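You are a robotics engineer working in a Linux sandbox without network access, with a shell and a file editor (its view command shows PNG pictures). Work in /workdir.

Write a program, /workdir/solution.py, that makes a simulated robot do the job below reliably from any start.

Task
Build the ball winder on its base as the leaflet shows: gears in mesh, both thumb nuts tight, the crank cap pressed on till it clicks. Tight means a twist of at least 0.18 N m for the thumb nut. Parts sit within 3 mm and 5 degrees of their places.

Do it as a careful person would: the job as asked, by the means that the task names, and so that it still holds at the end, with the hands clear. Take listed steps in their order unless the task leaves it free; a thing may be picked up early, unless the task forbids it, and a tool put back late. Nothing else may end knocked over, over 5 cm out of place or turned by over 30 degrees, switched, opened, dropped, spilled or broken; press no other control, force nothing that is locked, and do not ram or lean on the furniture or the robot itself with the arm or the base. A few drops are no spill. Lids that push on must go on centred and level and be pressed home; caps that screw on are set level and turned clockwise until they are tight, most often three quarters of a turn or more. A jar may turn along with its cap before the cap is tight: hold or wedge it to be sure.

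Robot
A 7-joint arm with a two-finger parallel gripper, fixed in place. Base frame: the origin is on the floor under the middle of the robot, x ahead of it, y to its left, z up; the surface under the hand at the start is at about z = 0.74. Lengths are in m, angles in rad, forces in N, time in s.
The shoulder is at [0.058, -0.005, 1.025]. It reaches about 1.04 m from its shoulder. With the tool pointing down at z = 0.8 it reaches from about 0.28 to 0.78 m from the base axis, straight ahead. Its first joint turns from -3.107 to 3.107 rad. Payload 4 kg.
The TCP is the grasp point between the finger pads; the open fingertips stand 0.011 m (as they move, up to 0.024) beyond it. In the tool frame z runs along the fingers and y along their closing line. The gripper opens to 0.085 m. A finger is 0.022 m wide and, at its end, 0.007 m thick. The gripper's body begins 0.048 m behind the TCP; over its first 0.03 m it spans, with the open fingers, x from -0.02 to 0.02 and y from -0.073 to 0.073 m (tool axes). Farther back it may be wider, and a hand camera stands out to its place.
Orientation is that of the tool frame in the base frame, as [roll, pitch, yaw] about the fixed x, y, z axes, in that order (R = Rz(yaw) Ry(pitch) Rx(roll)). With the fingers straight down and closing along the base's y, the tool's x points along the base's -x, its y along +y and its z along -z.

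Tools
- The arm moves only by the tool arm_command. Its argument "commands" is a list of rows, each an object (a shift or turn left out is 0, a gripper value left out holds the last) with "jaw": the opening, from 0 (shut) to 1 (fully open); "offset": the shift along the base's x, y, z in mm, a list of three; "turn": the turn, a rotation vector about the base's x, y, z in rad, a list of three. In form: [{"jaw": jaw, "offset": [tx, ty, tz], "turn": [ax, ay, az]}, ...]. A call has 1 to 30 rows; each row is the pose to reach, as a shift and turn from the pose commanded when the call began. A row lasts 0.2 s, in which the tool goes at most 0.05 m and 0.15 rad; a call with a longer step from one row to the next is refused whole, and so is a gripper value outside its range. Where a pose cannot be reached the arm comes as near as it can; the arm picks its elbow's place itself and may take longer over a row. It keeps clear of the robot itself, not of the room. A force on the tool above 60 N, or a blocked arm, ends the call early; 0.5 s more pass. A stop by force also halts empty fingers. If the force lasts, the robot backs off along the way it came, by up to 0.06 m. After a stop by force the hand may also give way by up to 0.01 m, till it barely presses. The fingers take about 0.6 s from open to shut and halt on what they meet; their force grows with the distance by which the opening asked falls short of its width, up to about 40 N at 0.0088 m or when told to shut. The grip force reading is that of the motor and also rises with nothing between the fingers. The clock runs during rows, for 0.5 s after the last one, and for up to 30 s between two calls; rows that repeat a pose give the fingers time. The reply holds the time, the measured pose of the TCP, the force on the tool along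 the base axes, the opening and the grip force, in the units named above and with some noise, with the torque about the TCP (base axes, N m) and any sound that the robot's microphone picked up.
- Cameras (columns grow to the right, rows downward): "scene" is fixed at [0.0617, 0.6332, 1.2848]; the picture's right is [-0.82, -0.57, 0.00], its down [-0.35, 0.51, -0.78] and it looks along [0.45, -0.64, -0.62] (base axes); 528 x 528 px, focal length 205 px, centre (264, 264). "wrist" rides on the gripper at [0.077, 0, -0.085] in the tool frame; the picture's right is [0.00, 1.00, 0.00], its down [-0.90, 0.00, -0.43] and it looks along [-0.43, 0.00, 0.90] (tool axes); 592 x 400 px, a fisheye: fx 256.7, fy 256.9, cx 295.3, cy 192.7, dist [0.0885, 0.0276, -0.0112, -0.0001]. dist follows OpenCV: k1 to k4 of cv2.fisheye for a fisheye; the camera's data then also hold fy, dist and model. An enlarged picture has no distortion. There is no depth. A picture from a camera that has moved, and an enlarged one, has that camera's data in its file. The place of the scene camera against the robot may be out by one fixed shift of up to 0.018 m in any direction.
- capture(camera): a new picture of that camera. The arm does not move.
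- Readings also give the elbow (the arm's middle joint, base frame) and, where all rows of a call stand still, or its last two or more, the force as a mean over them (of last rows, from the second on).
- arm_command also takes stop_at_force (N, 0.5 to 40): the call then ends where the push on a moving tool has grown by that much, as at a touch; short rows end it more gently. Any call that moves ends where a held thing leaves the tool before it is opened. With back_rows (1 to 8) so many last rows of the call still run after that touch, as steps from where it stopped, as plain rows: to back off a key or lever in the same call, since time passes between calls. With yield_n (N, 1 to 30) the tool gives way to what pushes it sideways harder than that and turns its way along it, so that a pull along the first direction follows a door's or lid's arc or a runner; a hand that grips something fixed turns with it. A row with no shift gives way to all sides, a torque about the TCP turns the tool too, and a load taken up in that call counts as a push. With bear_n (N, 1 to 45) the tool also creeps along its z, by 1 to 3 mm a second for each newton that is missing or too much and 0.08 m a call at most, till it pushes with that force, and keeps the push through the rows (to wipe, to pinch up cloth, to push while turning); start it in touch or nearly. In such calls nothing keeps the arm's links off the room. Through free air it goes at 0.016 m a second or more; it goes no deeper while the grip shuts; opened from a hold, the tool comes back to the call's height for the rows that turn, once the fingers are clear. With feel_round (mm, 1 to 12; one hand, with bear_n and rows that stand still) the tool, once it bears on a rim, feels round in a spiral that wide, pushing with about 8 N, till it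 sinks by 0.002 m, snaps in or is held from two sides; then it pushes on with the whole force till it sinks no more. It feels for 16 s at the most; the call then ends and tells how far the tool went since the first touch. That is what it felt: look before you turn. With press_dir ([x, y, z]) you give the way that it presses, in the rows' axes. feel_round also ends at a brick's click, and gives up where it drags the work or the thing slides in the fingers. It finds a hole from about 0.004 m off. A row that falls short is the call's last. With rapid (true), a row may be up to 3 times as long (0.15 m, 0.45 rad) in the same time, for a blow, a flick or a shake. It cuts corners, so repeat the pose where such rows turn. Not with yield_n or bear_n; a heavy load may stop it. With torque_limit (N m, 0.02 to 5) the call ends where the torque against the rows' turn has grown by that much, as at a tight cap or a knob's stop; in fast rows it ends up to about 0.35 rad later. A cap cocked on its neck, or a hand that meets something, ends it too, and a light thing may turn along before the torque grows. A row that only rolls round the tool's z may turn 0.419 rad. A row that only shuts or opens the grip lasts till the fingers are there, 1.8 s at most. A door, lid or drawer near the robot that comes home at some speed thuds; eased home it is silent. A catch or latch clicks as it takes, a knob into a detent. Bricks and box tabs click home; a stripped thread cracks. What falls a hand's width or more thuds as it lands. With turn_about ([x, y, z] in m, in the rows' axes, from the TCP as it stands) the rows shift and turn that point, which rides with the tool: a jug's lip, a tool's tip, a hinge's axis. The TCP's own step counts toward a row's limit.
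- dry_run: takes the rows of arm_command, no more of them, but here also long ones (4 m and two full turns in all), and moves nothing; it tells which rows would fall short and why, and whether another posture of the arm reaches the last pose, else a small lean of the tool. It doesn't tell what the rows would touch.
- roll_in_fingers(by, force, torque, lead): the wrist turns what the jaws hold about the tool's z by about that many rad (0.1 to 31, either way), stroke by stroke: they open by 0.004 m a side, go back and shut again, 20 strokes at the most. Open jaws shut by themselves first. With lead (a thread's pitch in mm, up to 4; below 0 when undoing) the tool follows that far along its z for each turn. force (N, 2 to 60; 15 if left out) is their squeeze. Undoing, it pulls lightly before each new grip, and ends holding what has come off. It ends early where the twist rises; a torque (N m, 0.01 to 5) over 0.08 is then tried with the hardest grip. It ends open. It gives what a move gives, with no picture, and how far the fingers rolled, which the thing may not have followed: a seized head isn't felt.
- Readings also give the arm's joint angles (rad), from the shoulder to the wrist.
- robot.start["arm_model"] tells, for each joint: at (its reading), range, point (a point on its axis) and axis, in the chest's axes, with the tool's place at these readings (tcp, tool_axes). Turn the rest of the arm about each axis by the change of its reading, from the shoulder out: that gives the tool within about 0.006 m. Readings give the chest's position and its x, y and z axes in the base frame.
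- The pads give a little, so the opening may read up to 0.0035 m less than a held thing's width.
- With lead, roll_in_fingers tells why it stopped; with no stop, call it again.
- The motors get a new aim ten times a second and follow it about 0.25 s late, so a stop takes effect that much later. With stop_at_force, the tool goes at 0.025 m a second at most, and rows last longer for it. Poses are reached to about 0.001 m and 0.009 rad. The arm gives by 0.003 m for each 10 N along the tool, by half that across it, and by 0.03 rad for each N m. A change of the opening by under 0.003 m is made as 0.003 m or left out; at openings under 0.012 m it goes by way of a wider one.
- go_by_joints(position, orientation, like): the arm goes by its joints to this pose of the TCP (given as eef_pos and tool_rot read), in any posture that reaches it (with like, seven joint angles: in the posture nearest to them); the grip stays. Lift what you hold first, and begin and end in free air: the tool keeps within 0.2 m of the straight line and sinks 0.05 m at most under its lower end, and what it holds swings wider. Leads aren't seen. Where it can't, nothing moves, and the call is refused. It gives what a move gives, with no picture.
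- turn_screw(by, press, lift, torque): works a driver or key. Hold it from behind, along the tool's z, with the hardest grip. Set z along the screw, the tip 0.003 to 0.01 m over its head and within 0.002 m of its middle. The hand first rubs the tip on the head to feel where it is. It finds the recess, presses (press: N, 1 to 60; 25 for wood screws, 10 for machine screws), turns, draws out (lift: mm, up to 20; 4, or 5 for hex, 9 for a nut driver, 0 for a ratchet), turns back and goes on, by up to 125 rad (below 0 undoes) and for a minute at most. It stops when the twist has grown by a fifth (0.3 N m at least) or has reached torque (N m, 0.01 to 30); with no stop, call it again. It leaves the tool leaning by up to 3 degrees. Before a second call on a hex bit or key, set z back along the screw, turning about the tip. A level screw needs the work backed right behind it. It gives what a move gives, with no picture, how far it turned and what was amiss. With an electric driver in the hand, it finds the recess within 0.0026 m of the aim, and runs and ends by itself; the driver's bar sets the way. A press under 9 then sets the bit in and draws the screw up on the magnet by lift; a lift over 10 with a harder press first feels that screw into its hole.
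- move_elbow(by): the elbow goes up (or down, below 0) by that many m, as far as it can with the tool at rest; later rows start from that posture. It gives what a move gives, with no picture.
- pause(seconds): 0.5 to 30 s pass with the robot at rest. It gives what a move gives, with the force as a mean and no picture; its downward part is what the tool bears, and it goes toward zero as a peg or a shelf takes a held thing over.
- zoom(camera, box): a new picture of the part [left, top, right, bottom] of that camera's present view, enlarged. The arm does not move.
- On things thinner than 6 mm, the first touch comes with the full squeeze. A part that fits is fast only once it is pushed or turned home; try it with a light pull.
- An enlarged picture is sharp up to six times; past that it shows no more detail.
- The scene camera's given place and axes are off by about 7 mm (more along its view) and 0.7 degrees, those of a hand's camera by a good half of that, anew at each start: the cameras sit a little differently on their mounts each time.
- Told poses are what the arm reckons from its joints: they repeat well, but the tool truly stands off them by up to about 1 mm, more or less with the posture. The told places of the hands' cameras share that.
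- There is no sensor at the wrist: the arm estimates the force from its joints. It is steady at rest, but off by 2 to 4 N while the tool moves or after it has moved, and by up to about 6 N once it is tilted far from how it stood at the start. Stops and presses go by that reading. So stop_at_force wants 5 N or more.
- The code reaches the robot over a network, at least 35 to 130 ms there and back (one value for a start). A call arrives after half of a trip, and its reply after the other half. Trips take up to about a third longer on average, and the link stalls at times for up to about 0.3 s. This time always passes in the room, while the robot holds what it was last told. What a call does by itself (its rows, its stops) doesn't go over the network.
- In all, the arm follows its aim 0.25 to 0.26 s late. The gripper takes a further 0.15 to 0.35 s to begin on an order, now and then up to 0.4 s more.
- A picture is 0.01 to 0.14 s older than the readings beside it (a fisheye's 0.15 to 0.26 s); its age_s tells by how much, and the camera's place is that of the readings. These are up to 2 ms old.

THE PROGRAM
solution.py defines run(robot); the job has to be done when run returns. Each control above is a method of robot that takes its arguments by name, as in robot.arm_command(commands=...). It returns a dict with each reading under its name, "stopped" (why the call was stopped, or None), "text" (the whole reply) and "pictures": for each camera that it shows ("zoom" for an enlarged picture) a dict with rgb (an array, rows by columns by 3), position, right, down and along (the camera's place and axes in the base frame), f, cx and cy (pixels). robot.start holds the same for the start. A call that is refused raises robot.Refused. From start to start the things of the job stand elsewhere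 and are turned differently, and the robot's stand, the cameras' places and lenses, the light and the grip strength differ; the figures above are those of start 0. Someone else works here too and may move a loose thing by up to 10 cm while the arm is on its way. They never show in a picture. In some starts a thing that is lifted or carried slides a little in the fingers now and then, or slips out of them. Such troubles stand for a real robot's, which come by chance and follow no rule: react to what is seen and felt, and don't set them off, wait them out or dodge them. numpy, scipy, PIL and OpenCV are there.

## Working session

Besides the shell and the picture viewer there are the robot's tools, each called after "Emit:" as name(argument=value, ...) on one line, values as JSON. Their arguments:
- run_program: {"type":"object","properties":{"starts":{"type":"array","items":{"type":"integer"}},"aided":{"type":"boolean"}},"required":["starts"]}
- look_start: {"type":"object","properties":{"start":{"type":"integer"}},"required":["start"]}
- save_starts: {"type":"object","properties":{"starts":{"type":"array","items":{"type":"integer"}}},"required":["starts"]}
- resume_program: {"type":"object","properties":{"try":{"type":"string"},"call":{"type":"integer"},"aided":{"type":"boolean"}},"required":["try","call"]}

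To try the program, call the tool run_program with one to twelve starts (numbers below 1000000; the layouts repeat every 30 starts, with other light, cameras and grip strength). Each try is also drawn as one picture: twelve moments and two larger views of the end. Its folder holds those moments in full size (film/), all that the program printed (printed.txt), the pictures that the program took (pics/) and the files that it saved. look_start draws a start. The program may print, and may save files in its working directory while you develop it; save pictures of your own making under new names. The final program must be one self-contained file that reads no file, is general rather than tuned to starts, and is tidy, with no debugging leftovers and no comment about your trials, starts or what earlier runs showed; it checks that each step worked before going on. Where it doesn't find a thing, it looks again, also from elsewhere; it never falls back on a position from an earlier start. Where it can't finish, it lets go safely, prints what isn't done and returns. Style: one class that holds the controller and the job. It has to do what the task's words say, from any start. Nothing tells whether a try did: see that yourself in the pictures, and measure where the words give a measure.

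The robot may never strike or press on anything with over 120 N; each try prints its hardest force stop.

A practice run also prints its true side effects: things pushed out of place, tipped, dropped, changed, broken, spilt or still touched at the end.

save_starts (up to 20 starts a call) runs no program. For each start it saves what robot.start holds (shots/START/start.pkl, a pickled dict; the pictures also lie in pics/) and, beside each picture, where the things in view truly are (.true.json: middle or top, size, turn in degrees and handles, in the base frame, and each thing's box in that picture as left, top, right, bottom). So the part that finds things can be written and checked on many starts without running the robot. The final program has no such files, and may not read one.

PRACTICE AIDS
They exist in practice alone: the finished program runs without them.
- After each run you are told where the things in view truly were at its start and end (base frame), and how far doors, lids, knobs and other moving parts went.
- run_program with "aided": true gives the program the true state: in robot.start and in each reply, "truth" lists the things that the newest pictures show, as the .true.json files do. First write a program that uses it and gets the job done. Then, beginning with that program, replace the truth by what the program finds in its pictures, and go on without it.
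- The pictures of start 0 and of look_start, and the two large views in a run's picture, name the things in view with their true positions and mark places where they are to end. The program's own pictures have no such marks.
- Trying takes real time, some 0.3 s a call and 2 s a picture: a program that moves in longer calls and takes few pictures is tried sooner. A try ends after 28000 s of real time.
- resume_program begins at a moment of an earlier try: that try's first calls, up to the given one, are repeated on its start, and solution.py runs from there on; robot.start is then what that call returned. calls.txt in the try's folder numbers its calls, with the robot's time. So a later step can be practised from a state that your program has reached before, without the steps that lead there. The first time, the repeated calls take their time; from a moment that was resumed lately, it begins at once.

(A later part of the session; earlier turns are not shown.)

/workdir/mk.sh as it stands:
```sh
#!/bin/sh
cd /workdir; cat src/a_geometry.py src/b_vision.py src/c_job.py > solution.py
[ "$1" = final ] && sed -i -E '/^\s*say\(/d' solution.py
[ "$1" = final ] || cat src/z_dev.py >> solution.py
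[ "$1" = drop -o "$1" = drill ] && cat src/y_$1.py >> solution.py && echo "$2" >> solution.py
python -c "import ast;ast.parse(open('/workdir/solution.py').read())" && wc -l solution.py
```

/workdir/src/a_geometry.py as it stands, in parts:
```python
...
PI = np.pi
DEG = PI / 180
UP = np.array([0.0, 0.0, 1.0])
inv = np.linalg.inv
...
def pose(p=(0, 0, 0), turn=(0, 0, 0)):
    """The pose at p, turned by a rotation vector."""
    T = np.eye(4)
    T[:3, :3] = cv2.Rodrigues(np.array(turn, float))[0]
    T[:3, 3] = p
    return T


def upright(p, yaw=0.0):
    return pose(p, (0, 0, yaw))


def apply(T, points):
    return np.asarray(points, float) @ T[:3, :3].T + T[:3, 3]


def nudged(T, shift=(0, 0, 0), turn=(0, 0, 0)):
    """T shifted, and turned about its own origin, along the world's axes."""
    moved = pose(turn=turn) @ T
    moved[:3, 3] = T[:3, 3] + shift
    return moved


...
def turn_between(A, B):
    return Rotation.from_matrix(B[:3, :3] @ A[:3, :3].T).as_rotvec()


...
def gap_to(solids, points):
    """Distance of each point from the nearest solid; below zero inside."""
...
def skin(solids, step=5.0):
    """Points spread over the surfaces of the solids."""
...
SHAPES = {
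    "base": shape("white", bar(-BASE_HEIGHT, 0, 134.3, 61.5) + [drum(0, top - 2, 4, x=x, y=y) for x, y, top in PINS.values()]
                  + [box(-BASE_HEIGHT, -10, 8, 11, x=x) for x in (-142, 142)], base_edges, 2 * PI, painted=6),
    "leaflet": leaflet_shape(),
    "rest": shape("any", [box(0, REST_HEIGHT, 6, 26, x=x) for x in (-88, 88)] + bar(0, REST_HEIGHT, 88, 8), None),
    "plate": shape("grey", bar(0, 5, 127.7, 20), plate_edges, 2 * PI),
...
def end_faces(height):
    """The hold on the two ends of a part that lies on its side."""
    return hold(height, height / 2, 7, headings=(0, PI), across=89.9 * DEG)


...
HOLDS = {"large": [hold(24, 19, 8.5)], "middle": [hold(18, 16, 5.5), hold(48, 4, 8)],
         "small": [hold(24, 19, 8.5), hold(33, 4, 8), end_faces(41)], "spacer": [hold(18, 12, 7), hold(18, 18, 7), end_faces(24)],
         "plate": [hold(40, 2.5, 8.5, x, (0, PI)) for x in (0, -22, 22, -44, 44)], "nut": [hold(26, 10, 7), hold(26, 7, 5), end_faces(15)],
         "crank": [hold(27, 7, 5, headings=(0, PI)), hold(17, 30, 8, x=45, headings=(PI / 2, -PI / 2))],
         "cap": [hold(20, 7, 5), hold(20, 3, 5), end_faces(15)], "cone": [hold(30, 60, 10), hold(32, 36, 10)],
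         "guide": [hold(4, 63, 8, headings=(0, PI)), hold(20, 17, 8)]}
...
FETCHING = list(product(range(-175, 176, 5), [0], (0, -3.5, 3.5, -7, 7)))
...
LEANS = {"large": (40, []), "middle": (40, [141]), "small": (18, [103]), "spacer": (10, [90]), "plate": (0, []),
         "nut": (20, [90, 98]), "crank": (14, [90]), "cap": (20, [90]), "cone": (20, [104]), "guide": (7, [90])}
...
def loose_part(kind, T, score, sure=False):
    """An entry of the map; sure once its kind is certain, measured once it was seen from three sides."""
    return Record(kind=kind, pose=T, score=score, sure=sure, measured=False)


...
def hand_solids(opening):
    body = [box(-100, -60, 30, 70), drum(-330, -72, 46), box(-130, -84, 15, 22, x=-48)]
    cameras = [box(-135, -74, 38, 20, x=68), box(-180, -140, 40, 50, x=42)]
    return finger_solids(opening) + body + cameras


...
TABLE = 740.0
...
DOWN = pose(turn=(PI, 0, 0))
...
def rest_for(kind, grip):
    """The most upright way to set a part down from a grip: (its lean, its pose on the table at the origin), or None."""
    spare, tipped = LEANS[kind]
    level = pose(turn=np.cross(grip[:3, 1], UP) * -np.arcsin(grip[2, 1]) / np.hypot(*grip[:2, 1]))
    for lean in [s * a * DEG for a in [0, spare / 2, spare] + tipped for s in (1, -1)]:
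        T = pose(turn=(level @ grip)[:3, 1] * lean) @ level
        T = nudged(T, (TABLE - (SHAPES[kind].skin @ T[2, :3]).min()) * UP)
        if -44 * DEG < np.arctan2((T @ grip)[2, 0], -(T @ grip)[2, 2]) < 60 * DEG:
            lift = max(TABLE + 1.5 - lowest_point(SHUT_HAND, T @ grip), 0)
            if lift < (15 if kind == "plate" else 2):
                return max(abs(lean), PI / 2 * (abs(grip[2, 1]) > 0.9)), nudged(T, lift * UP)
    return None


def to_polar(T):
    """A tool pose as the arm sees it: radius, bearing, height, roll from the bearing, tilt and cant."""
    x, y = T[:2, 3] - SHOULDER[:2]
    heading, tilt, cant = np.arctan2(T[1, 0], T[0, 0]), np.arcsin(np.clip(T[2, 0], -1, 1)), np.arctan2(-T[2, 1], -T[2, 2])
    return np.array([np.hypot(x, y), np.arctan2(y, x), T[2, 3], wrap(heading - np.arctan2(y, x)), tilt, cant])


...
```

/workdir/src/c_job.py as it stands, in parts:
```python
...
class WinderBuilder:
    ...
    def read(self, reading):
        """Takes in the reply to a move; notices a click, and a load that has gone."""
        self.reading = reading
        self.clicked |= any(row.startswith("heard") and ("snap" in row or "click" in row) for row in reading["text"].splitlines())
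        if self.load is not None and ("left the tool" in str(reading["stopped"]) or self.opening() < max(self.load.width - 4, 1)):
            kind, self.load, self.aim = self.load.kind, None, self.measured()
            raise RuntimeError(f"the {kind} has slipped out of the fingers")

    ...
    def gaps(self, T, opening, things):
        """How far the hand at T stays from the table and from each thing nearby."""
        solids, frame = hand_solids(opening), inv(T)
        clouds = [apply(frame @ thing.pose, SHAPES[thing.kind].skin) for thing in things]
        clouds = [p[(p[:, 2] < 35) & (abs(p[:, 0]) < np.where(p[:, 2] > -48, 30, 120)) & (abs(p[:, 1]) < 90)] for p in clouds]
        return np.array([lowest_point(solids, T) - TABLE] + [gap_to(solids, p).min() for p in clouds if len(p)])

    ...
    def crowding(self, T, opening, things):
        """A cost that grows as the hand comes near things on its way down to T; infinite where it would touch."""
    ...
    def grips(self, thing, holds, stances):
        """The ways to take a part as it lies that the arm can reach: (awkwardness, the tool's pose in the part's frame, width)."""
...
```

```bash
cd /workdir; cat dev.py | head -40; cat > /tmp/g10.py <<'E'
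from dev import *
exec(open('/workdir/src/c_job.py').read())
say=lambda *a: None
w=WinderBuilder.__new__(WinderBuilder); w.fixed=[]; w.loose=[]
kind='nut'; r=850; yaw=90
T=pose(turn=(0,0,yaw*DEG))@pose(turn=(0,LEANS[kind][1][0]*DEG,0))@upright((0,0,0),1.0); T=nudged(T,(60+r,0,TABLE-(SHAPES[kind].skin@T[2,:3]).min()))
th=loose_part(kind,T,1)
o=list(w.grips(th,HOLDS[kind][2:],FETCHING)); print(len(o))
for c,g,wd in o[:40]:
    rr=rest_for(kind,g); P=T@g
    print(round(c),to_polar(P)/[1,DEG,1,DEG,DEG,DEG],None if rr is None else rr[0], w.gaps(P,wd+6,[]), w.crowding(P,wd+6,[]), gap_to(hand_solids(wd+4), apply(inv(P) @ T, SHAPES[kind].skin)).min())
E
python /tmp/g10.py | cut -c1-200; python /tmp/g9.py
```

```text
import pickle,json,glob,os,time
exec(open('/workdir/src/a_geometry.py').read()+open('/workdir/src/b_vision.py').read())
from montage import montage
say=lambda *a: print(*a)
np.set_printoptions(precision=2,suppress=True,linewidth=200)
TRUE={'large gear':'large','middle gear':'middle','small gear':'small','bridge plate':'plate','spacer':'spacer','crank':'crank','winding cone':'cone','yarn guide':'guide','thumb nut':'nut','crank cap':'cap','leaflet':'leaflet'}
def bgr(v): return cv2.cvtColor(v.rgb.astype(np.uint8),cv2.COLOR_RGB2BGR)
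def truth(s):
    T={}
    for c in('scene','wrist'):
        for x in json.load(open(f'/workdir/shots/{s}/pics/000_{c}.true.json'))['things']:
            if x['name'] in TRUE: T[(TRUE[x['name']],tuple(x['centre']))]=x
    return [(k[0],np.array(k[1])*1000,x['yaw']) for k,x in T.items()]
def load(run):
    log,notes=pickle.load(open(f'/workdir/runs/{run}/log.pkl','rb'))
    for r in log:
        for p in (r['pictures'] or {}).values(): p['rgb']=cv2.imdecode(p['rgb'],1)
    return log,notes
def vw(r,mount): return make_view(list(r['pictures'].values())[0],mount,r['opening'])
def truths(log):
    T={}
    for r in log:
        t=r.get('truth') or []
        if isinstance(t,dict): t=[x for v in t.values() if isinstance(v,list) for x in v]
        for x in t:
            if x['name'] in TRUE: T[(TRUE[x['name']],tuple(x['centre']))]=x
    return [(k[0],np.array(k[1])*1000,x['yaw']) for k,x in T.items()]
def draw(im,v,kind,T,col=(0,255,255),blockers=[]):
    e=visible_edges(v,SHAPES[kind] if isinstance(kind,str) else kind,T,blockers)
    for p in project(v,apply(T,e[:,:3])): cv2.circle(im,(int(p[0]*8+0.5),int(p[1]*8+0.5)),4,col,-1,shift=3)
    return im
def state(notes,n):
    k=max(k for k in notes if isinstance(k,int) and k<=n); return Record(**pickle.loads(notes[k]))
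def blockers_of(v,T,things):
    near=[t for t in things if SHAPES[t.kind].solids and norm(t.pose[:2,3]-T[:2,3])<160]
    return [(finger_solids(v.opening)+PALM,v.tool,0.8)]+[(SHAPES[t.kind].solids,t.pose,-0.3) for t in near]
def show(run,calls,cols=4,scale=0.6,gain=1.0):
    log,n=load(run); ims=[]
    for c in calls:
        v=vw(log[c-1],n['mount']); im=np.clip(bgr(v)*gain,0,255).astype(np.uint8); s=state(n,c)
64
41 [837.21   0.51 769.09  -0.52  37.7    0.11] None [3.11] 34.647032597633014 1.993030109686746
54 [835.8    0.51 770.91  -0.52  37.7    0.11] None [4.93] 16.536192685459685 2.0000114231503385
51 [834.44   0.51 766.95  -0.52  37.7    0.11] None [0.97] inf 1.9930301096867469
65 [833.03   0.51 768.77  -0.52  37.7    0.11] None [2.79] 38.52701095582516 2.0000114231503385
30 [842.12   0.51 768.46  -0.52  37.7    0.11] None [2.49] 42.441883004509734 1.9860487962231534
51 [839.98   0.51 771.23  -0.52  37.7    0.11] None [5.25] 14.029764134176421 1.993030109686746
65 [838.57   0.51 773.05  -0.52  37.7    0.11] None [7.07] 3.7092679023569946 2.0000114231503376
41 [844.89   0.51 770.6   -0.52  37.7    0.11] None [4.63] 19.13363721004588 1.9860487962231534
62 [842.75   0.51 773.37  -0.52  37.7    0.11] None [7.39] 2.576389157779877 1.993030109686746
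75 [841.34   0.51 775.19  -0.52  37.7    0.11] None [9.21] 0.0001640725324419519 2.0000114231503376
43 [835.81   0.51 767.91  -0.54  42.7    0.11] None [2.57] 41.36678109184719 1.9930301096867487
57 [834.25   0.51 769.6   -0.54  42.7    0.11] None [4.26] 22.482015492601832 1.9930301096867487
67 [831.68   0.51 767.23  -0.54  42.7    0.11] None [1.88] 50.626950877647694 1.9930301096867495
33 [840.76   0.51 767.71  -0.53  42.7    0.11] None [2.37] 43.9565686372692 1.986048796223156
54 [838.38   0.51 770.28  -0.53  42.7    0.11] None [4.94] 16.46705182276846 1.9930301096867487
67 [836.82   0.51 771.97  -0.53  42.7    0.11] None [6.63] 5.606434800119206 1.9930301096867487
43 [843.33   0.51 770.09  -0.53  42.7    0.11] None [4.74] 18.1155331829881 1.9860487962231552
64 [840.95   0.51 772.66  -0.53  42.7    0.11] None [7.32] 2.8366772460691925 1.9930301096867478
78 [839.39   0.51 774.35  -0.53  42.7    0.11] None [9.01] 0.0001728823429364849 2.000011423150341
46 [834.52   0.51 766.61  -0.55  47.7    0.13] None [2.1] 47.6354272484346 1.9930301096867513
59 [832.82   0.51 768.16  -0.55  47.7    0.13] None [3.65] 28.665804395140064 1.9930301096867495
70 [830.46   0.51 765.57  -0.55  47.7    0.13] None [1.06] inf 1.9930301096867513
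35 [839.47   0.51 766.85  -0.55  47.7    0.13] None [2.33] 44.466361374366045 1.986048796223157
56 [836.88   0.51 769.2   -0.55  47.7    0.13] None [4.69] 18.601702051991744 1.9930301096867513
70 [835.17   0.51 770.75  -0.55  47.7    0.13] None [6.23] 7.646222977427945 1.9930301096867495
46 [841.82   0.51 769.44  -0.55  47.7    0.13] None [4.92] 16.641811499242227 1.9860487962231588
67 [839.23   0.51 771.79  -0.55  47.7    0.13] None [7.28] 2.972588362054001 2.000011423150344
80 [837.53   0.51 773.34  -0.55  47.7    0.13] None [8.82] 0.03125306628135013 2.000011423150342
48 [833.35   0.51 765.21  -0.57  52.7    0.14] None [1.71] 53.18811265545204 1.9879194335278356
62 [831.52   0.51 766.6   -0.57  52.7    0.14] None [3.1] 34.802749905633526 1.9930301096867495
38 [838.25   0.51 765.87  -0.57  52.7    0.14] None [2.37] 43.949706879046374 1.9860487962231579
59 [835.47   0.51 767.99  -0.57  52.7    0.14] None [4.49] 20.328506112048185 1.9879194335278347
73 [833.64   0.51 769.38  -0.57  52.7    0.14] None [5.88] 9.703776639707934 1.9930301096867495
48 [840.38   0.51 768.65  -0.57  52.7    0.14] None [5.15] 14.785226231820285 1.986048796223156
69 [837.59   0.51 770.78  -0.57  52.7    0.14] None [7.28] 2.9736848002773963 2.000011423150342
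83 [835.76   0.51 772.17  -0.57  52.7    0.14] None [8.67] 0.10958860547033865 2.000011423150342
51 [832.31   0.51 763.7   -0.59  57.7    0.16] None [1.4] 57.79422823917202 1.9879194335278338
65 [830.36   0.51 764.93  -0.59  57.7    0.16] None [2.63] 40.620097196783085 1.9930301096867495
40 [837.13   0.51 764.79  -0.59  57.7    0.16] None [2.49] 42.42845290226153 1.986048796223156
61 [834.18   0.51 766.66  -0.59  57.7    0.16] None [4.36] 21.564025152669416 1.9879194335278338
nut 330   80    95   114   135   157   371   371 
nut 500   80    96   115   136   155   126   139 
nut 760  385   391   411   254   154   126    98 
nut 850  411   432   528    -    265   126    98 
nut 950  432   585    -     -     -    136    98 
nut 1000   -     -     -     -     -     -    106 
cap 330  125   139   148   158   207   386   386 
cap 500  125   139   148   158   170   175   157 
cap 760  403   408   415   484   170   175   143 
cap 850  429   452   555    -    541   175   143 
cap 950  451   512    -     -     -    173   143 
cap 1000   -     -     -     -     -     -    143 
spacer 330   99   114   133   153   175   405   404 
spacer 500   99   114   133   154   174   144   404 
spacer 760  421   426   448   505   173   144   116 
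spacer 850  454   470    -     -    574   144   116 
spacer 950  476    -     -     -     -    144   116 
spacer 1000   -     -     -     -     -     -    123 
small 330  113   129   149   171   197   314   421 
small 500  133   130   150   172   195   168   421 
small 760  426   433   441   267   193   163   133 
small 850  441   455   553   583   286   163   133 
small 950  462   521    -     -    696   163   133 
small 1000  523    -     -     -     -    270   133 
```

```bash
cd /workdir; python - <<'E'
p='src/a_geometry.py'; s=open(p).read()
old=s[s.index('    spare, tipped = LEANS[kind]\n    level'):s.index('    for lean in [s * a * DEG')]
new='''    spare, tipped = LEANS[kind]
    by_ends = abs(grip[2, 1]) > 0.9
    level = pose(turn=turn_between(grip, DOWN) if by_ends else np.cross(grip[:3, 1], UP) * -np.arcsin(grip[2, 1]) / np.hypot(*grip[:2, 1]))
'''
s=s.replace(old,new)
s=s.replace("return max(abs(lean), PI / 2 * (abs(grip[2, 1]) > 0.9)), nudged(T, lift * UP)","return PI / 2 if by_ends else abs(lean), nudged(T, lift * UP)")
s=s.replace("across=89.9 * DEG)","across=PI / 2)")
open(p,'w').write(s)
E
time python /tmp/g9.py
```

```text
nut 330   80    95   114   135   157   371   371 
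nut 500   80    96   115   136   155   126   139 
nut 760  385   391   398E  254   154   126    98 
nut 850  411   432   437E  405E  265   126    98 
nut 950  432   585    -    420E  452E  136    98 
nut 1000   -     -     -    433E   -     -    106 
cap 330  125   139   148   158   207   386   386 
cap 500  125   139   148   158   170   175   157 
cap 760  403   408   414E  398E  170   175   143 
cap 850  429   452   457E  423E  444E  175   143 
cap 950  451   512    -    443E  477E  173   143 
cap 1000   -     -     -    448E   -     -    143 
spacer 330   99   114   133   153   175   396E  400E
spacer 500   99   114   133   154   174   144   400E
spacer 760  421   426   416E  401E  173   144   116 
spacer 850  454   470   462E  427E  448E  144   116 
spacer 950  476    -     -    449E  484E  144   116 
spacer 1000   -     -     -    454E   -     -    123 
small 330  113   129   149   171   197   314   421 
small 500  133   130   150   172   195   168   421 
small 760  426   433   441   267   193   163   133 
small 850  441   455   516E  482E  286   163   133 
small 950  462   521    -    520E  532E  163   133 
small 1000  523    -     -    573E   -    270   133 
real	6m0.291s
user	5m31.327s
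sys	0m0.178s
```

```bash
cd /workdir; ./mk.sh drop "DROP_SEED=3; DROP_P={'*':0.35}; DROP_AT=(10,160)"
```

```text
1833 solution.py
```

Emit:
run_program(starts=[1,8,13,22,27,34], aided=true)

```text
start 1: the program ran to its end; ended at 705 s after 303 calls; force stops 0; side effects: none; picture: runs/033_start1/film.png
truly, at the start (base frame, m): large gear middle [0.61, 0.438, 0.76], turned 107.0 degrees; middle gear middle [0.476, 0.372, 0.75], turned 72.0 degrees; small gear middle [0.465, 0.225, 0.76], turned -11.0 degrees; bridge plate middle [0.737, 0.355, 0.754], turned -86.0 degrees; spacer middle [0.508, 0.073, 0.752], turned -99.0 degrees; spacer middle [0.498, 0.115, 0.752], turned -40.0 degrees; crank middle [0.542, -0.173, 0.764], turned 2.0 degrees; winding cone middle [0.733, 0.049, 0.784], turned 70.0 degrees; yarn guide middle [0.751, -0.158, 0.791], turned -119.0 degrees; thumb nut middle [0.766, 0.155, 0.747], turned 116.0 degrees; crank cap middle [0.399, -0.079, 0.748], turned 151.0 degrees
truly, at the end (base frame, m): large gear middle [0.635, 0.105, 0.778], turned 0.0 degrees; middle gear middle [0.635, 0.168, 0.768], turned 120.0 degrees; small gear middle [0.635, 0.206, 0.778], turned 120.0 degrees; bridge plate middle [0.73, 0.279, 0.75], turned -91.0 degrees; spacer middle [0.635, 0.036, 0.768], turned -8.0 degrees; spacer middle [0.635, 0.266, 0.768], turned -129.0 degrees; crank middle [0.542, -0.173, 0.764], turned 2.0 degrees; winding cone middle [0.733, 0.049, 0.784], turned 70.0 degrees; yarn guide middle [0.751, -0.158, 0.791], turned -119.0 degrees; thumb nut middle [0.756, -0.247, 0.747], turned 150.0 degrees; thumb nut middle [0.766, 0.155, 0.747], turned 116.0 degrees; plate rest middle [0.754, 0.354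, 0.746], turned -78.0 degrees; leaflet middle [0.932, 0.154, 0.873], turned -90.0 degrees
Mishap: dropped on purpose
Mishap: dropped on purpose
Mishap: dropped on purpose
Mishap: the fingers did not close on the plate
Stopped: no plate was found. Not mounted: plate, nut (right), nut (left), crank (large), cap (large), cone (small), guide (corner).
cpu 216 calls 303 time 705.4

start 8: the program ran to its end; ended at 1762 s after 737 calls; force stops 0; side effects: none; picture: runs/033_start8/film.png
truly, at the start (base frame, m): large gear middle [0.514, 0.423, 0.76], turned 0.0 degrees; middle gear middle [0.548, 0.568, 0.75], turned -25.0 degrees; small gear middle [0.632, 0.628, 0.76], turned -30.0 degrees; bridge plate middle [0.691, 0.431, 0.754], turned -86.0 degrees; spacer middle [0.485, 0.135, 0.752], turned -65.0 degrees; spacer middle [0.666, 0.089, 0.752], turned 30.0 degrees; crank middle [0.652, -0.222, 0.764], turned 101.0 degrees; winding cone middle [0.459, -0.255, 0.784], turned -13.0 degrees; yarn guide middle [0.64, -0.073, 0.791], turned -113.0 degrees; thumb nut middle [0.541, -0.133, 0.747], turned 91.0 degrees; thumb nut middle [0.589, -0.116, 0.747], turned 120.0 degrees; crank cap middle [0.657, 0.022, 0.748], turned 178.0 degrees
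truly, at the end (base frame, m): large gear middle [0.585, 0.155, 0.779], turned -5.0 degrees; middle gear middle [0.585, 0.218, 0.768], turned 32.0 degrees; bridge plate middle [0.586, 0.2, 0.782], turned -90.0 degrees; spacer middle [0.585, 0.316, 0.768], turned -112.0 degrees; crank middle [0.564, 0.157, 0.809], turned 175.0 degrees; winding cone middle [0.585, 0.256, 0.83], turned 45.0 degrees; yarn guide middle [0.632, 0.318, 0.807], turned -90.0 degrees; thumb nut middle [0.585, 0.085, 0.792], turned -36.0 degrees; thumb nut middle [0.585, 0.315, 0.792], turned 128.0 degrees; crank cap middle [0.585, 0.155, 0.808], turned 35.0 degrees; plate rest middle [0.691, 0.431, 0.746], turned -86.0 degrees; leaflet middle [0.884, 0.2, 0.873], turned -90.0 degrees
Mishap: dropped on purpose
Mishap: dropped on purpose
Mishap: dropped on purpose
Mishap: the nut has slipped out of the fingers
Mishap: the nut has slipped out of the fingers
Mishap: the nut has slipped out of the fingers
Mishap: dropped on purpose
The ball winder is built.
cpu 429 calls 737 time 1762.0

start 13: the program ran to its end; ended at 1108 s after 494 calls; force stops 0; side effects: none; picture: runs/033_start13/film.png
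truly, at the start (base frame, m): large gear middle [0.49, 0.46, 0.76], turned 39.0 degrees; middle gear middle [0.374, 0.279, 0.75], turned -135.0 degrees; small gear middle [0.623, 0.623, 0.76], turned -12.0 degrees; bridge plate middle [0.733, 0.453, 0.754], turned -101.0 degrees; spacer middle [0.557, -0.184, 0.752], turned -126.0 degrees; spacer middle [0.456, -0.095, 0.752], turned -85.0 degrees; crank middle [0.546, -0.277, 0.764], turned -48.0 degrees; winding cone middle [0.723, -0.237, 0.784], turned 141.0 degrees; yarn guide middle [0.64, -0.242, 0.791], turned -54.0 degrees; thumb nut middle [0.529, 0.041, 0.747], turned 91.0 degrees; thumb nut middle [0.589, -0.074, 0.747], turned -64.0 degrees; crank cap middle [0.575, 0.001, 0.748], turned 29.0 degrees
truly, at the end (base frame, m): large gear middle [0.635, 0.105, 0.779], turned -5.0 degrees; middle gear middle [0.635, 0.168, 0.768], turned -87.0 degrees; bridge plate middle [0.636, 0.15, 0.782], turned -90.0 degrees; spacer middle [0.635, 0.265, 0.768], turned -55.0 degrees; crank middle [0.614, 0.107, 0.809], turned 175.0 degrees; winding cone middle [0.635, 0.205, 0.83], turned -166.0 degrees; yarn guide middle [0.682, 0.268, 0.807], turned -90.0 degrees; thumb nut middle [0.635, 0.035, 0.792], turned 61.0 degrees; thumb nut middle [0.635, 0.265, 0.792], turned -43.0 degrees; crank cap middle [0.635, 0.105, 0.808], turned -46.0 degrees; plate rest middle [0.734, 0.453, 0.746], turned -101.0 degrees; leaflet middle [0.934, 0.15, 0.873], turned -90.0 degrees
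Mishap: dropped on purpose
Mishap: dropped on purpose
The ball winder is built.
cpu 210 calls 494 time 1107.8

start 22: the program ran to its end; ended at 995 s after 388 calls; force stops 0; side effects: none; picture: runs/033_start22/film.png
truly, at the start (base frame, m): large gear middle [0.481, 0.106, 0.76], turned -80.0 degrees; middle gear middle [0.47, 0.245, 0.75], turned 170.0 degrees; small gear middle [0.575, 0.258, 0.76], turned 57.0 degrees; bridge plate middle [0.732, 0.254, 0.754], turned -87.0 degrees; spacer middle [0.739, -0.422, 0.752], turned 16.0 degrees; crank middle [0.69, -0.311, 0.764], turned -45.0 degrees; winding cone middle [0.463, -0.04, 0.784], turned -45.0 degrees; yarn guide middle [0.569, -0.388, 0.791], turned -93.0 degrees; thumb nut middle [0.494, -0.287, 0.747], turned 148.0 degrees; thumb nut middle [0.744, -0.139, 0.747], turned 71.0 degrees; crank cap middle [0.678, -0.146, 0.748], turned -17.0 degrees; plate rest middle [0.732, 0.254, 0.746], turned -87.0 degrees
truly, at the end (base frame, m): large gear middle [0.585, -0.045, 0.778], turned -90.0 degrees; middle gear middle [0.585, 0.018, 0.768], turned -138.0 degrees; small gear middle [0.585, 0.056, 0.778], turned 118.0 degrees; bridge plate middle [0.673, 0.098, 0.742], turned -86.0 degrees; spacer middle [0.585, -0.115, 0.768], turned 175.0 degrees; spacer middle [0.585, 0.115, 0.768], turned -34.0 degrees; crank middle [0.69, -0.311, 0.764], turned -45.0 degrees; winding cone middle [0.463, -0.04, 0.784], turned -45.0 degrees; yarn guide middle [0.569, -0.388, 0.791], turned -93.0 degrees; thumb nut middle [0.494, -0.287, 0.747], turned 148.0 degrees; thumb nut middle [0.744, -0.139, 0.747], turned 71.0 degrees; crank cap middle [0.678, -0.146, 0.748], turned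 -17.0 degrees; plate rest middle [0.732, 0.254, 0.746], turned -87.0 degrees; leaflet middle [0.884, 0.0, 0.873], turned -90.0 degrees
Mishap: dropped on purpose
Mishap: dropped on purpose
Mishap: dropped on purpose
Mishap: dropped on purpose
Mishap: there is no room to grip the plate
Mishap: there is no room to grip the plate
Mishap: there is no room to grip the plate
Mishap: there is no room to grip the plate
Mishap: there is no room to grip the plate
Mishap: there is no room to grip the plate
Stopped: no way was found to go on. Not mounted: plate, nut (right), nut (left), crank (large), cap (large), cone (small), guide (corner).
cpu 390 calls 388 time 994.6

start 27: the program ran to its end; ended at 254 s after 128 calls; force stops 0; side effects: bw idler on the floor; picture: runs/033_start27/film.png
truly, at the start (base frame, m): large gear middle [0.379, 0.243, 0.76], turned -92.0 degrees; middle gear middle [0.573, 0.662, 0.75], turned -178.0 degrees; small gear middle [0.477, 0.346, 0.76], turned 82.0 degrees; bridge plate middle [0.694, 0.488, 0.754], turned -81.0 degrees; spacer middle [0.687, 0.218, 0.752], turned 167.0 degrees; spacer middle [0.432, 0.135, 0.752], turned 171.0 degrees; crank middle [0.486, -0.165, 0.764], turned -157.0 degrees; winding cone middle [0.793, -0.093, 0.784], turned -61.0 degrees; yarn guide middle [0.69, -0.14, 0.791], turned -73.0 degrees; thumb nut middle [0.54, -0.065, 0.747], turned -99.0 degrees; thumb nut middle [0.394, -0.085, 0.747], turned -64.0 degrees; crank cap middle [0.491, 0.027, 0.748], turned -157.0 degrees
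truly, at the end (base frame, m): large gear middle [0.585, 0.155, 0.778], turned -90.0 degrees; middle gear middle [-0.017, 0.684, 0.013], turned -64.0 degrees; small gear middle [0.477, 0.346, 0.76], turned 82.0 degrees; bridge plate middle [0.694, 0.488, 0.754], turned -81.0 degrees; spacer middle [0.687, 0.218, 0.752], turned 167.0 degrees; spacer middle [0.432, 0.135, 0.752], turned 171.0 degrees; crank middle [0.486, -0.165, 0.764], turned -157.0 degrees; winding cone middle [0.793, -0.093, 0.784], turned -61.0 degrees; yarn guide middle [0.69, -0.14, 0.791], turned -73.0 degrees; thumb nut middle [0.54, -0.065, 0.747], turned -99.0 degrees; thumb nut middle [0.394, -0.085, 0.747], turned -64.0 degrees
Mishap: dropped on purpose
Stopped: no middle was found. Not mounted: middle, small, spacer (right), spacer (left), plate, nut (right), nut (left), crank (large), cap (large), cone (small), guide (corner).
cpu 50 calls 128 time 253.9

start 34: the program ran to its end; ended at 891 s after 338 calls; force stops 0; side effects: none; picture: runs/033_start34/film.png
truly, at the start (base frame, m): large gear middle [0.558, 0.202, 0.76], turned 128.0 degrees; middle gear middle [0.399, 0.073, 0.75], turned -85.0 degrees; small gear middle [0.567, 0.315, 0.76], turned -125.0 degrees; bridge plate middle [0.71, 0.24, 0.754], turned -90.0 degrees; spacer middle [0.598, -0.383, 0.752], turned 73.0 degrees; spacer middle [0.644, -0.318, 0.752], turned -144.0 degrees; crank middle [0.439, -0.183, 0.764], turned 148.0 degrees; winding cone middle [0.675, -0.242, 0.784], turned -178.0 degrees; yarn guide middle [0.521, -0.284, 0.791], turned -92.0 degrees; thumb nut middle [0.509, -0.021, 0.747], turned -135.0 degrees; thumb nut middle [0.817, -0.316, 0.747], turned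 58.0 degrees; crank cap middle [0.322, -0.258, 0.748], turned -19.0 degrees; plate rest middle [0.71, 0.24, 0.746], turned -90.0 degrees
truly, at the end (base frame, m): large gear middle [0.585, -0.045, 0.778], turned 90.0 degrees; middle gear middle [0.585, 0.018, 0.768], turned 0.0 degrees; small gear middle [0.585, 0.056, 0.778], turned -89.0 degrees; bridge plate middle [0.669, 0.123, 0.742], turned -83.0 degrees; spacer middle [0.586, -0.115, 0.768], turned 45.0 degrees; spacer middle [0.585, 0.115, 0.768], turned -43.0 degrees; crank middle [0.439, -0.183, 0.764], turned 148.0 degrees; winding cone middle [0.675, -0.242, 0.784], turned -178.0 degrees; yarn guide middle [0.521, -0.284, 0.791], turned -92.0 degrees; thumb nut middle [0.509, -0.021, 0.747], turned -135.0 degrees; thumb nut middle [0.817, -0.316, 0.747], turned 58.0 degrees; crank cap middle [0.322, -0.258, 0.748], turned -19.0 degrees; plate rest middle [0.718, 0.242, 0.746], turned -86.0 degrees; leaflet middle [0.865, -0.007, 0.873], turned -91.0 degrees
Mishap: the fingers did not close on the middle
Mishap: dropped on purpose
Mishap: dropped on purpose
Mishap: dropped on purpose
Mishap: the fingers did not close on the plate
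Mishap: there is no room to grip the plate
Mishap: there is no room to grip the plate
Mishap: there is no room to grip the plate
Mishap: there is no room to grip the plate
Mishap: there is no room to grip the plate
Stopped: no way was found to go on. Not mounted: plate, nut (right), nut (left), crank (large), cap (large), cone (small), guide (corner).
cpu 346 calls 338 time 890.9
```

```bash
cd /workdir; python brief.py 033 2>&1 | cut -c1-170; grep -h "TROUBLE" runs/0[23]*/say.txt | sed -E 's/^\[[0-9]+\] //' | sort | uniq -c | sort -rn | head -40
```

```text
##### 033_start1
-- small small 2
[79] DROP small [ -74 -130 56]
[92] measured small 0.82 [516.46 230.03 759.14] 104 97 TRUE small [535, 238, 754] 102
[92] take small [543 26 772 -4 -28 0] 36 False 149
[97] put down small 18 [470 25 778 34 57 -0 ]
[110] measured small 0.82 [490.31 218.43 740.24] 0 -47 TRUE small [491, 219, 760] 0
[111] take small [482 26 774 -13 -0 0 ] 36 True 8
[126] confirm small 0.73 [0.22 0.44 0.43] -0.4
-- spacer left 0
[159] DROP spacer [-100 -10 92]
[173] measured spacer 0.77 [543.9 209.88 740.19] 1 -13 TRUE spacer [544, 211, 752] 0
[174] take spacer [527 23 772 -6 -0 -0 ] 30 True 21
[188] confirm spacer 0.78 [0.37 0.36 0.2 ] -0.0
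-- plate None 24
[198] DROP plate [-119 74 66]
[212] measured plate 0.78 [709.48 276.87 754.87] 7 -91 TRUE plate [710, 278, 757] 7
[212] take plate [715 24 778 64 -0 0] 52 True 126
[216] TROUBLE the fingers did not close on the plate
[228] measured plate 0.29 [729.14 207.6 748.59] 20 -91 TRUE plate [730, 279, 750] 22
[242] survey
[252] measured plate 0.26 [729.39 208.17 749.16] 21 -91 TRUE plate [730, 279, 750] 22
[267] survey
[277] measured plate 0.2 [726.82 217.62 753.64] 41 -91 TRUE plate [730, 279, 750] 22
[293] survey
[301] measured plate 0.28 [729.09 200.3 748.73] 20 -91 TRUE plate [730, 279, 750] 22
last step plate None 24
##### 033_start13
-- middle middle 2
[63] DROP middle [-33 -19 100]
[76] measured middle 0.84 [543.33 134.38 740.4 ] 0 24 TRUE middle [543, 134, 750] 0
[77] take middle [501 15 774 -21 -0 0 ] 30 True 3
[91] confirm middle 0.87 [-0.02 0.41 0.25] 0.1
-- spacer left 0
[165] DROP spacer [-67 9 111]
[178] measured spacer 0.81 [740.94 239.53 748.54] 89 51 TRUE spacer [729, 237, 748] 90
[178] take spacer [704 19 772 -8 -1 4] 30 False 416
[183] put down spacer 90 [517 36 772 -81 0 0 ]
[195] measured spacer 0.87 [470.35 312.86 748.88] 90 8 TRUE spacer [479, 304, 748] 90
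[195] take spacer [517 34 771 -73 -34 9] 30 False 183
[200] put down spacer 0 [499 33 765 26 55 -0 ]
[213] measured spacer 0.83 [487.24 296.41 740.29] 0 -3 TRUE spacer [488, 296, 752] 0
[214] take spacer [520 34 772 6 -0 -0 ] 30 True 21
[228] confirm spacer 0.81 [-0.01 -0.35 -1.07] -0.0
last step guide corner 0
##### 033_start22
-- large large 2
[42] DROP large [-61 -63 70]
[55] measured large 0.71 [508.92 65.05 752.76] 16 8 TRUE large [503, 66, 772] 16
[55] take large [446 8 786 -0 6 -2] 36 False 10
[60] put down large 0 [582 -24 774 -5 -10 -0 ]
[72] measured large 0.82 [ 589.94 -237.01 740.45] 0 26 TRUE large [590, -236, 760] 0
[73] take large [580 -24 774 -13 -0 -0 ] 36 True 0
[88] confirm large 0.87 [ 0.01 -0.11 -0.01] -0.2
-- spacer right 0
[133] DROP spacer [70 66 53]
[146] measured spacer 0.79 [677.64 -46.88 748.82] 91 58 TRUE spacer [667, -42, 748] 90
[146] take spacer [614 -4 769 -13 0 -1] 30 False 421
[151] put down spacer 90 [519 25 769 79 0 0 ]
[163] measured spacer 0.77 [534.26 204.6 749.05] 91 -20 TRUE spacer [531, 218, 748] 90
[163] take spacer [517 26 771 75 -35 -8] 30 False 180
[168] put down spacer 0 [499 27 765 -27 55 -0 ]
[182] measured spacer 0.71 [528.4 227.59 740.32] 1 -11 TRUE spacer [529, 229, 752] 0
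[183] take spacer [520 25 772 -7 -0 -0 ] 30 True 22
[198] confirm spacer 0.74 [0.33 0.03 0.34] -0.0
-- spacer left 0
[206] measured spacer 0.0 [730.25 297.19 754.75] 0 0 TRUE cap [678, -146, 748] 0
[214] measured cap 0.73 [ 677.63 -147.46 740.56] 1 27 TRUE cap [678, -146, 748] 0
[223] measured spacer 0.83 [ 737.6 -422.78 739.72] 1 11 TRUE spacer [739, -422, 752] 0
[224] take spacer [793 -31 774 -2 15 -0 ] 30 False 8
[229] put down spacer 0 [574 -24 774 -5 14 0 ]
[241] measured spacer 0.85 [ 589.69 -237.52 740.17] 0 -23 TRUE spacer [590, -237, 752] 0
[242] take spacer [580 -24 772 0 -0 -0 ] 30 True 22
[249] DROP spacer [-30 22 90]
[263] measured spacer 0.8 [746.42 83.55 748.57] 90 42 TRUE spacer [735, 84, 748] 90
[263] take spacer [668 7 769 4 44 -10 ] 30 False 175
[268] put down spacer 5 [623 25 767 79 -40 -0 ]
[281] measured spacer 0.78 [626.62 250.11 740.33] 1 23 TRUE spacer [627, 252, 752] 0
[282] take spacer [619 23 772 -0 -0 -0 ] 30 True 22
[297] confirm spacer 0.72 [ 0.38 -0.07 1.02] 0.0
-- plate None 24
[307] DROP plate [-94 76 61]
[320] measured plate 0.87 [672.59 97.32 740.24] 1 -86 TRUE plate [673, 98, 742] 0
[321] TROUBLE there is no room to grip the plate
[333] measured plate 0.82 [672.68 97.3 740.3 ] 0 -86 TRUE plate [673, 98, 742] 0
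[334] TROUBLE there is no room to grip the plate
[346] measured plate 0.78 [672.31 97.18 740.01] 1 -86 TRUE plate [673, 98, 742] 0
[347] TROUBLE there is no room to grip the plate
[359] measured plate 0.89 [672.27 97.23 740.11] 1 -86 TRUE plate [673, 98, 742] 0
[360] TROUBLE there is no room to grip the plate
[372] measured plate 0.86 [672.58 97.2 740.33] 1 -86 TRUE plate [673, 98, 742] 0
[373] TROUBLE there is no room to grip the plate
[385] measured plate 0.87 [672.39 97.32 739.89] 1 -86 TRUE plate [673, 98, 742] 0
[386] TROUBLE there is no room to grip the plate
last step plate None 24
##### 033_start27
-- middle middle 2
[73] DROP middle [-42 1 116]
[94] survey
[109] survey
[126] survey
last step middle middle 2
##### 033_start34
-- middle middle 2
[57] TROUBLE the fingers did not close on the middle
[69] measured middle 0.87 [376.54 130.4 740.46] 0 41 TRUE middle [376, 131, 750] 0
[70] take middle [342 22 774 -26 0 -0 ] 30 True 4
[84] confirm middle 0.85 [ 0.1 -0.24 -0.7 ] 0.5
-- small small 2
[94] DROP small [-182 6 65]
[108] measured small 0.84 [583.84 245.22 758.53] 104 45 TRUE small [596, 261, 753] 105
[108] take small [592 25 773 23 -29 -7 ] 45 False 170
[113] put down small 18 [586 25 763 4 57 -0 ]
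[126] measured small 0.89 [601.15 265.4 740.16] 0 29 TRUE small [601, 265, 760] 0
[127] take small [602 26 774 3 0 0 ] 36 True 6
[142] confirm small 0.87 [ 0.11 -0.16 0.57] -0.3
-- spacer left 0
[175] DROP spacer [-100 8 93]
[188] measured spacer 0.81 [625.28 107.12 764.61] 90 -9 TRUE spacer [617, 116, 764] 90
[188] take spacer [568 11 785 34 -10 -0] 36 False 437
[193] put down spacer 90 [515 27 769 2 -0 0 ]
[205] measured spacer 0.88 [528.66 229.28 748.66] 90 24 TRUE spacer [523, 240, 748] 90
[205] take spacer [518 28 771 86 -34 -7] 30 False 179
[210] put down spacer 0 [518 25 765 19 55 -0 ]
[223] measured spacer 0.8 [544.95 238.34 740.34] 0 26 TRUE spacer [545, 238, 752] 0
[224] take spacer [540 26 772 -0 0 -0 ] 30 True 22
[238] confirm spacer 0.8 [0.32 0.33 0.35] -0.0
-- plate None 24
[248] DROP plate [-120 81 64]
[262] measured plate 0.88 [669.04 121.91 747.22] 20 -89 TRUE plate [668, 122, 749] 20
[262] take plate [624 15 770 75 0 -14] 52 True 220
[266] TROUBLE the fingers did not close on the plate
[279] measured plate 0.89 [668.82 122.82 740.3 ] 0 -83 TRUE plate [669, 123, 742] 0
[280] TROUBLE there is no room to grip the plate
[293] measured plate 0.89 [668.89 122.71 740.32] 0 -83 TRUE plate [669, 123, 742] 0
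[294] TROUBLE there is no room to grip the plate
[307] measured plate 0.89 [669.07 122.6 740.29] 0 -83 TRUE plate [669, 123, 742] 0
[308] TROUBLE there is no room to grip the plate
[321] measured plate 0.87 [669. 122.47 740.11] 0 -83 TRUE plate [669, 123, 742] 0
[322] TROUBLE there is no room to grip the plate
[335] measured plate 0.88 [668.74 122.67 740.21] 0 -83 TRUE plate [669, 123, 742] 0
[336] TROUBLE there is no room to grip the plate
last step plate None 24
##### 033_start8
-- small small 2
[104] DROP small [-191 -0 56]
[117] measured small 0.8 [630.81 367.2 757.66] 100 41 TRUE small [651, 368, 754] 100
[117] take small [681 32 772 -36 0 -0] 45 False 454
[122] put down small 103 [500 -2 774 77 -3 -0 ]
[134] measured small 0.83 [560.63 -29.05 758.16] 100 30 TRUE small [566, -9, 754] 100
[134] take small [504 -1 774 76 -24 -0] 45 False 160
[139] put down small 18 [468 -4 763 34 57 -0 ]
[152] measured small 0.85 [543.93 -26.47 740.24] 0 -15 TRUE small [544, -25, 760] 0
[153] take small [484 -3 774 17 0 0 ] 36 True 5
[168] confirm small 0.79 [-0.03 0.29 1.31] 0.3
-- spacer right 0
[181] DROP spacer [ 68 -89 50]
[194] measured spacer 0.79 [665.86 87.81 740.28] 0 7 TRUE spacer [666, 89, 752] 0
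[195] take spacer [616 8 772 -0 -0 -0 ] 30 True 36
[217] confirm spacer 0.86 [ 0.29 0. -0.12] -0.0
-- spacer left 0
[225] measured spacer 0.84 [491.37 210.82 748.95] 91 -18 TRUE spacer [490, 200, 748] 90
[225] take spacer [ 466 23 771 -116 -35 2] 30 False 183
[230] put down spacer 0 [423 -1 765 -43 55 -0 ]
[243] measured spacer 0.74 [499.9 -25.44 740.68] 1 -5 TRUE spacer [500, -25, 752] 0
[244] take spacer [440 -3 772 -1 -0 -0 ] 30 True 21
[251] DROP spacer [-102 1 93]
[264] measured spacer 0.78 [608.68 302.97 764.34] 91 -25 TRUE spacer [611, 293, 764] 90
[264] take spacer [626 27 786 -15 -7 0] 36 False 423
[269] put down spacer 90 [500 -4 771 4 -0 -0 ]
[281] measured spacer 0.85 [561.05 -52.09 748.34] 90 33 TRUE spacer [562, -39, 748] 90
[281] take spacer [503 -3 770 -84 39 -4 ] 30 False 233
[286] put down spacer 10 [481 -5 767 -84 -40 -0 ]
[299] measured spacer 0.7 [539.9 -29.15 740.37] 1 -3 TRUE spacer [541, -28, 752] 0
[300] take spacer [480 -3 772 0 -0 -0 ] 30 True 21
[314] confirm spacer 0.85 [0.45 0.29 0.12] 0.0
-- nut right 29
[342] TROUBLE the nut has slipped out of the fingers
[354] measured nut 0.89 [ 547.84 -113.49 740.33] 1 7 TRUE nut [548, -113, 747] 0
[355] take nut [500 -13 770 4 0 0 ] 38 True 26
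[361] TROUBLE the nut has slipped out of the fingers
[373] measured nut 0.87 [531.2 -33.72 755.21] 179 169 TRUE nut [532, -32, 747] 180
[373] take nut [482 -4 769 4 -34 -0] 38 False 448
[378] put down nut 90 [497 -4 764 79 55 0 ]
[392] measured nut 0.85 [559.53 -28.43 753.41] 89 55 TRUE nut [562, -20, 753] 90
[392] take nut [503 -1 774 73 -24 -4] 38 False 139
[397] put down nut 10 [465 -4 764 34 55 -0 ]
[410] measured nut 0.88 [541.5 -27.58 740.36] 1 15 TRUE nut [542, -27, 747] 0
[411] take nut [481 -3 770 3 0 -0 ] 38 True 26
[489] confirm nut 0.96 [ 0.12 -0.05 -0.62] -3.1
-- nut left 29
[497] measured nut 0.9 [ 588.53 -117.28 739.62] 1 9 TRUE nut [589, -116, 747] 0
[498] take nut [541 -12 770 19 0 0 ] 38 True 26
[504] TROUBLE the nut has slipped out of the fingers
[517] measured nut 0.91 [475.6 -46.4 740.17] 0 21 TRUE nut [476, -45, 747] 0
[518] take nut [417 -6 770 -2 0 -0 ] 38 True 26
[596] confirm nut 0.84 [-0.07 0.3 0.03] -2.3
-- cap large 44
[627] DROP cap [121 47 51]
[640] measured cap 0.64 [674.31 80.66 755.65] 179 -32 TRUE cap [674, 82, 748] 180
[640] take cap [623 6 771 -72 -34 -0] 32 False 492
[645] put down cap 90 [520 -16 764 91 55 0 ]
[660] measured cap 0.77 [ 563.95 -137.7 749.41] 89 20 TRUE cap [566, -129, 749] 89
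[660] take cap [523 -13 772 91 -13 3] 32 False 161
[665] put down cap 20 [505 -14 764 -30 55 -0 ]
[673] joints [-0.761, 0.853, -0.949, 1.447, -2.426, -1.215, 2.594] [-0.269, 0.422, -0.007, 1.47, 0.009, 1.251, -0.01]
[681] measured cap 0.79 [ 562.66 -138.5 740.99] 1 53 TRUE cap [563, -137, 748] 0
[682] take cap [521 -15 770 -6 0 -0 ] 32 True 30
[698] confirm cap 0.86 [-0.39 -0.04 -0.5 ] 0.0
last step guide corner 0
     28 TROUBLE dropped on purpose
     23 TROUBLE there is no room to grip the plate
     19 TROUBLE the arm stopped on its way: None
      8 TROUBLE the spacer could not be set up for mounting
      8 TROUBLE the nut has slipped out of the fingers
      7 TROUBLE there is no room to grip the nut
      5 TROUBLE the fingers did not close on the middle
      5 TROUBLE the fingers did not close on the crank
      5 TROUBLE the crank does not go home
      4 TROUBLE the nut could not be set up for mounting
      4 TROUBLE the guide has slid in the fingers
      4 TROUBLE the fingers did not close on the small
      3 TROUBLE there is no room to turn the nut
      3 TROUBLE the fingers met something at the crank
      3 TROUBLE the fingers did not close on the nut
      3 TROUBLE the arm stopped on its way: stopped in row 13: the held thing left the tool; the commanded pose is now the measured one
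      2 TROUBLE the fingers met something at the spacer
      2 TROUBLE the fingers did not close on the plate
      2 TROUBLE the fingers did not close on the large
      2 TROUBLE the fingers did not close on the cap
      2 TROUBLE the arm stopped on its way: stopped in row 9: the held thing left the tool; the commanded pose is now the measured one
      1 TROUBLE there is no room to grip the crank
      1 TROUBLE the small has slid in the fingers
      1 TROUBLE the plate does not seem to sit in its place
      1 TROUBLE the nut does not seem to sit in its place
      1 TROUBLE the nut does not get tight
      1 TROUBLE the large has slipped out of the fingers
      1 TROUBLE the guide has slipped out of the fingers
      1 TROUBLE the fingers did not close on the spacer
      1 TROUBLE the cone has slipped out of the fingers
      1 TROUBLE the cone has slid in the fingers
      1 TROUBLE the cone does not go home
      1 TROUBLE the cap has slipped out of the fingers
      1 TROUBLE the arm stopped on its way: stopped in row 8: the force on the tool passed its limit at 60 N (the readings are from after the stop); the commanded pose is now the measured one
      1 TROUBLE the arm stopped on its way: stopped in row 5: the held thing left the tool; the commanded pose is now the measured one
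      1 TROUBLE the arm stopped on its way: stopped in row 2: the force on the tool passed its limit at 60 N (the readings are from after the stop); the commanded pose is now the measured one
      1 TROUBLE no spacer was found
      1 TROUBLE no nut was found
      1 TROUBLE no crank was found
      1 TROUBLE no cone was found
```

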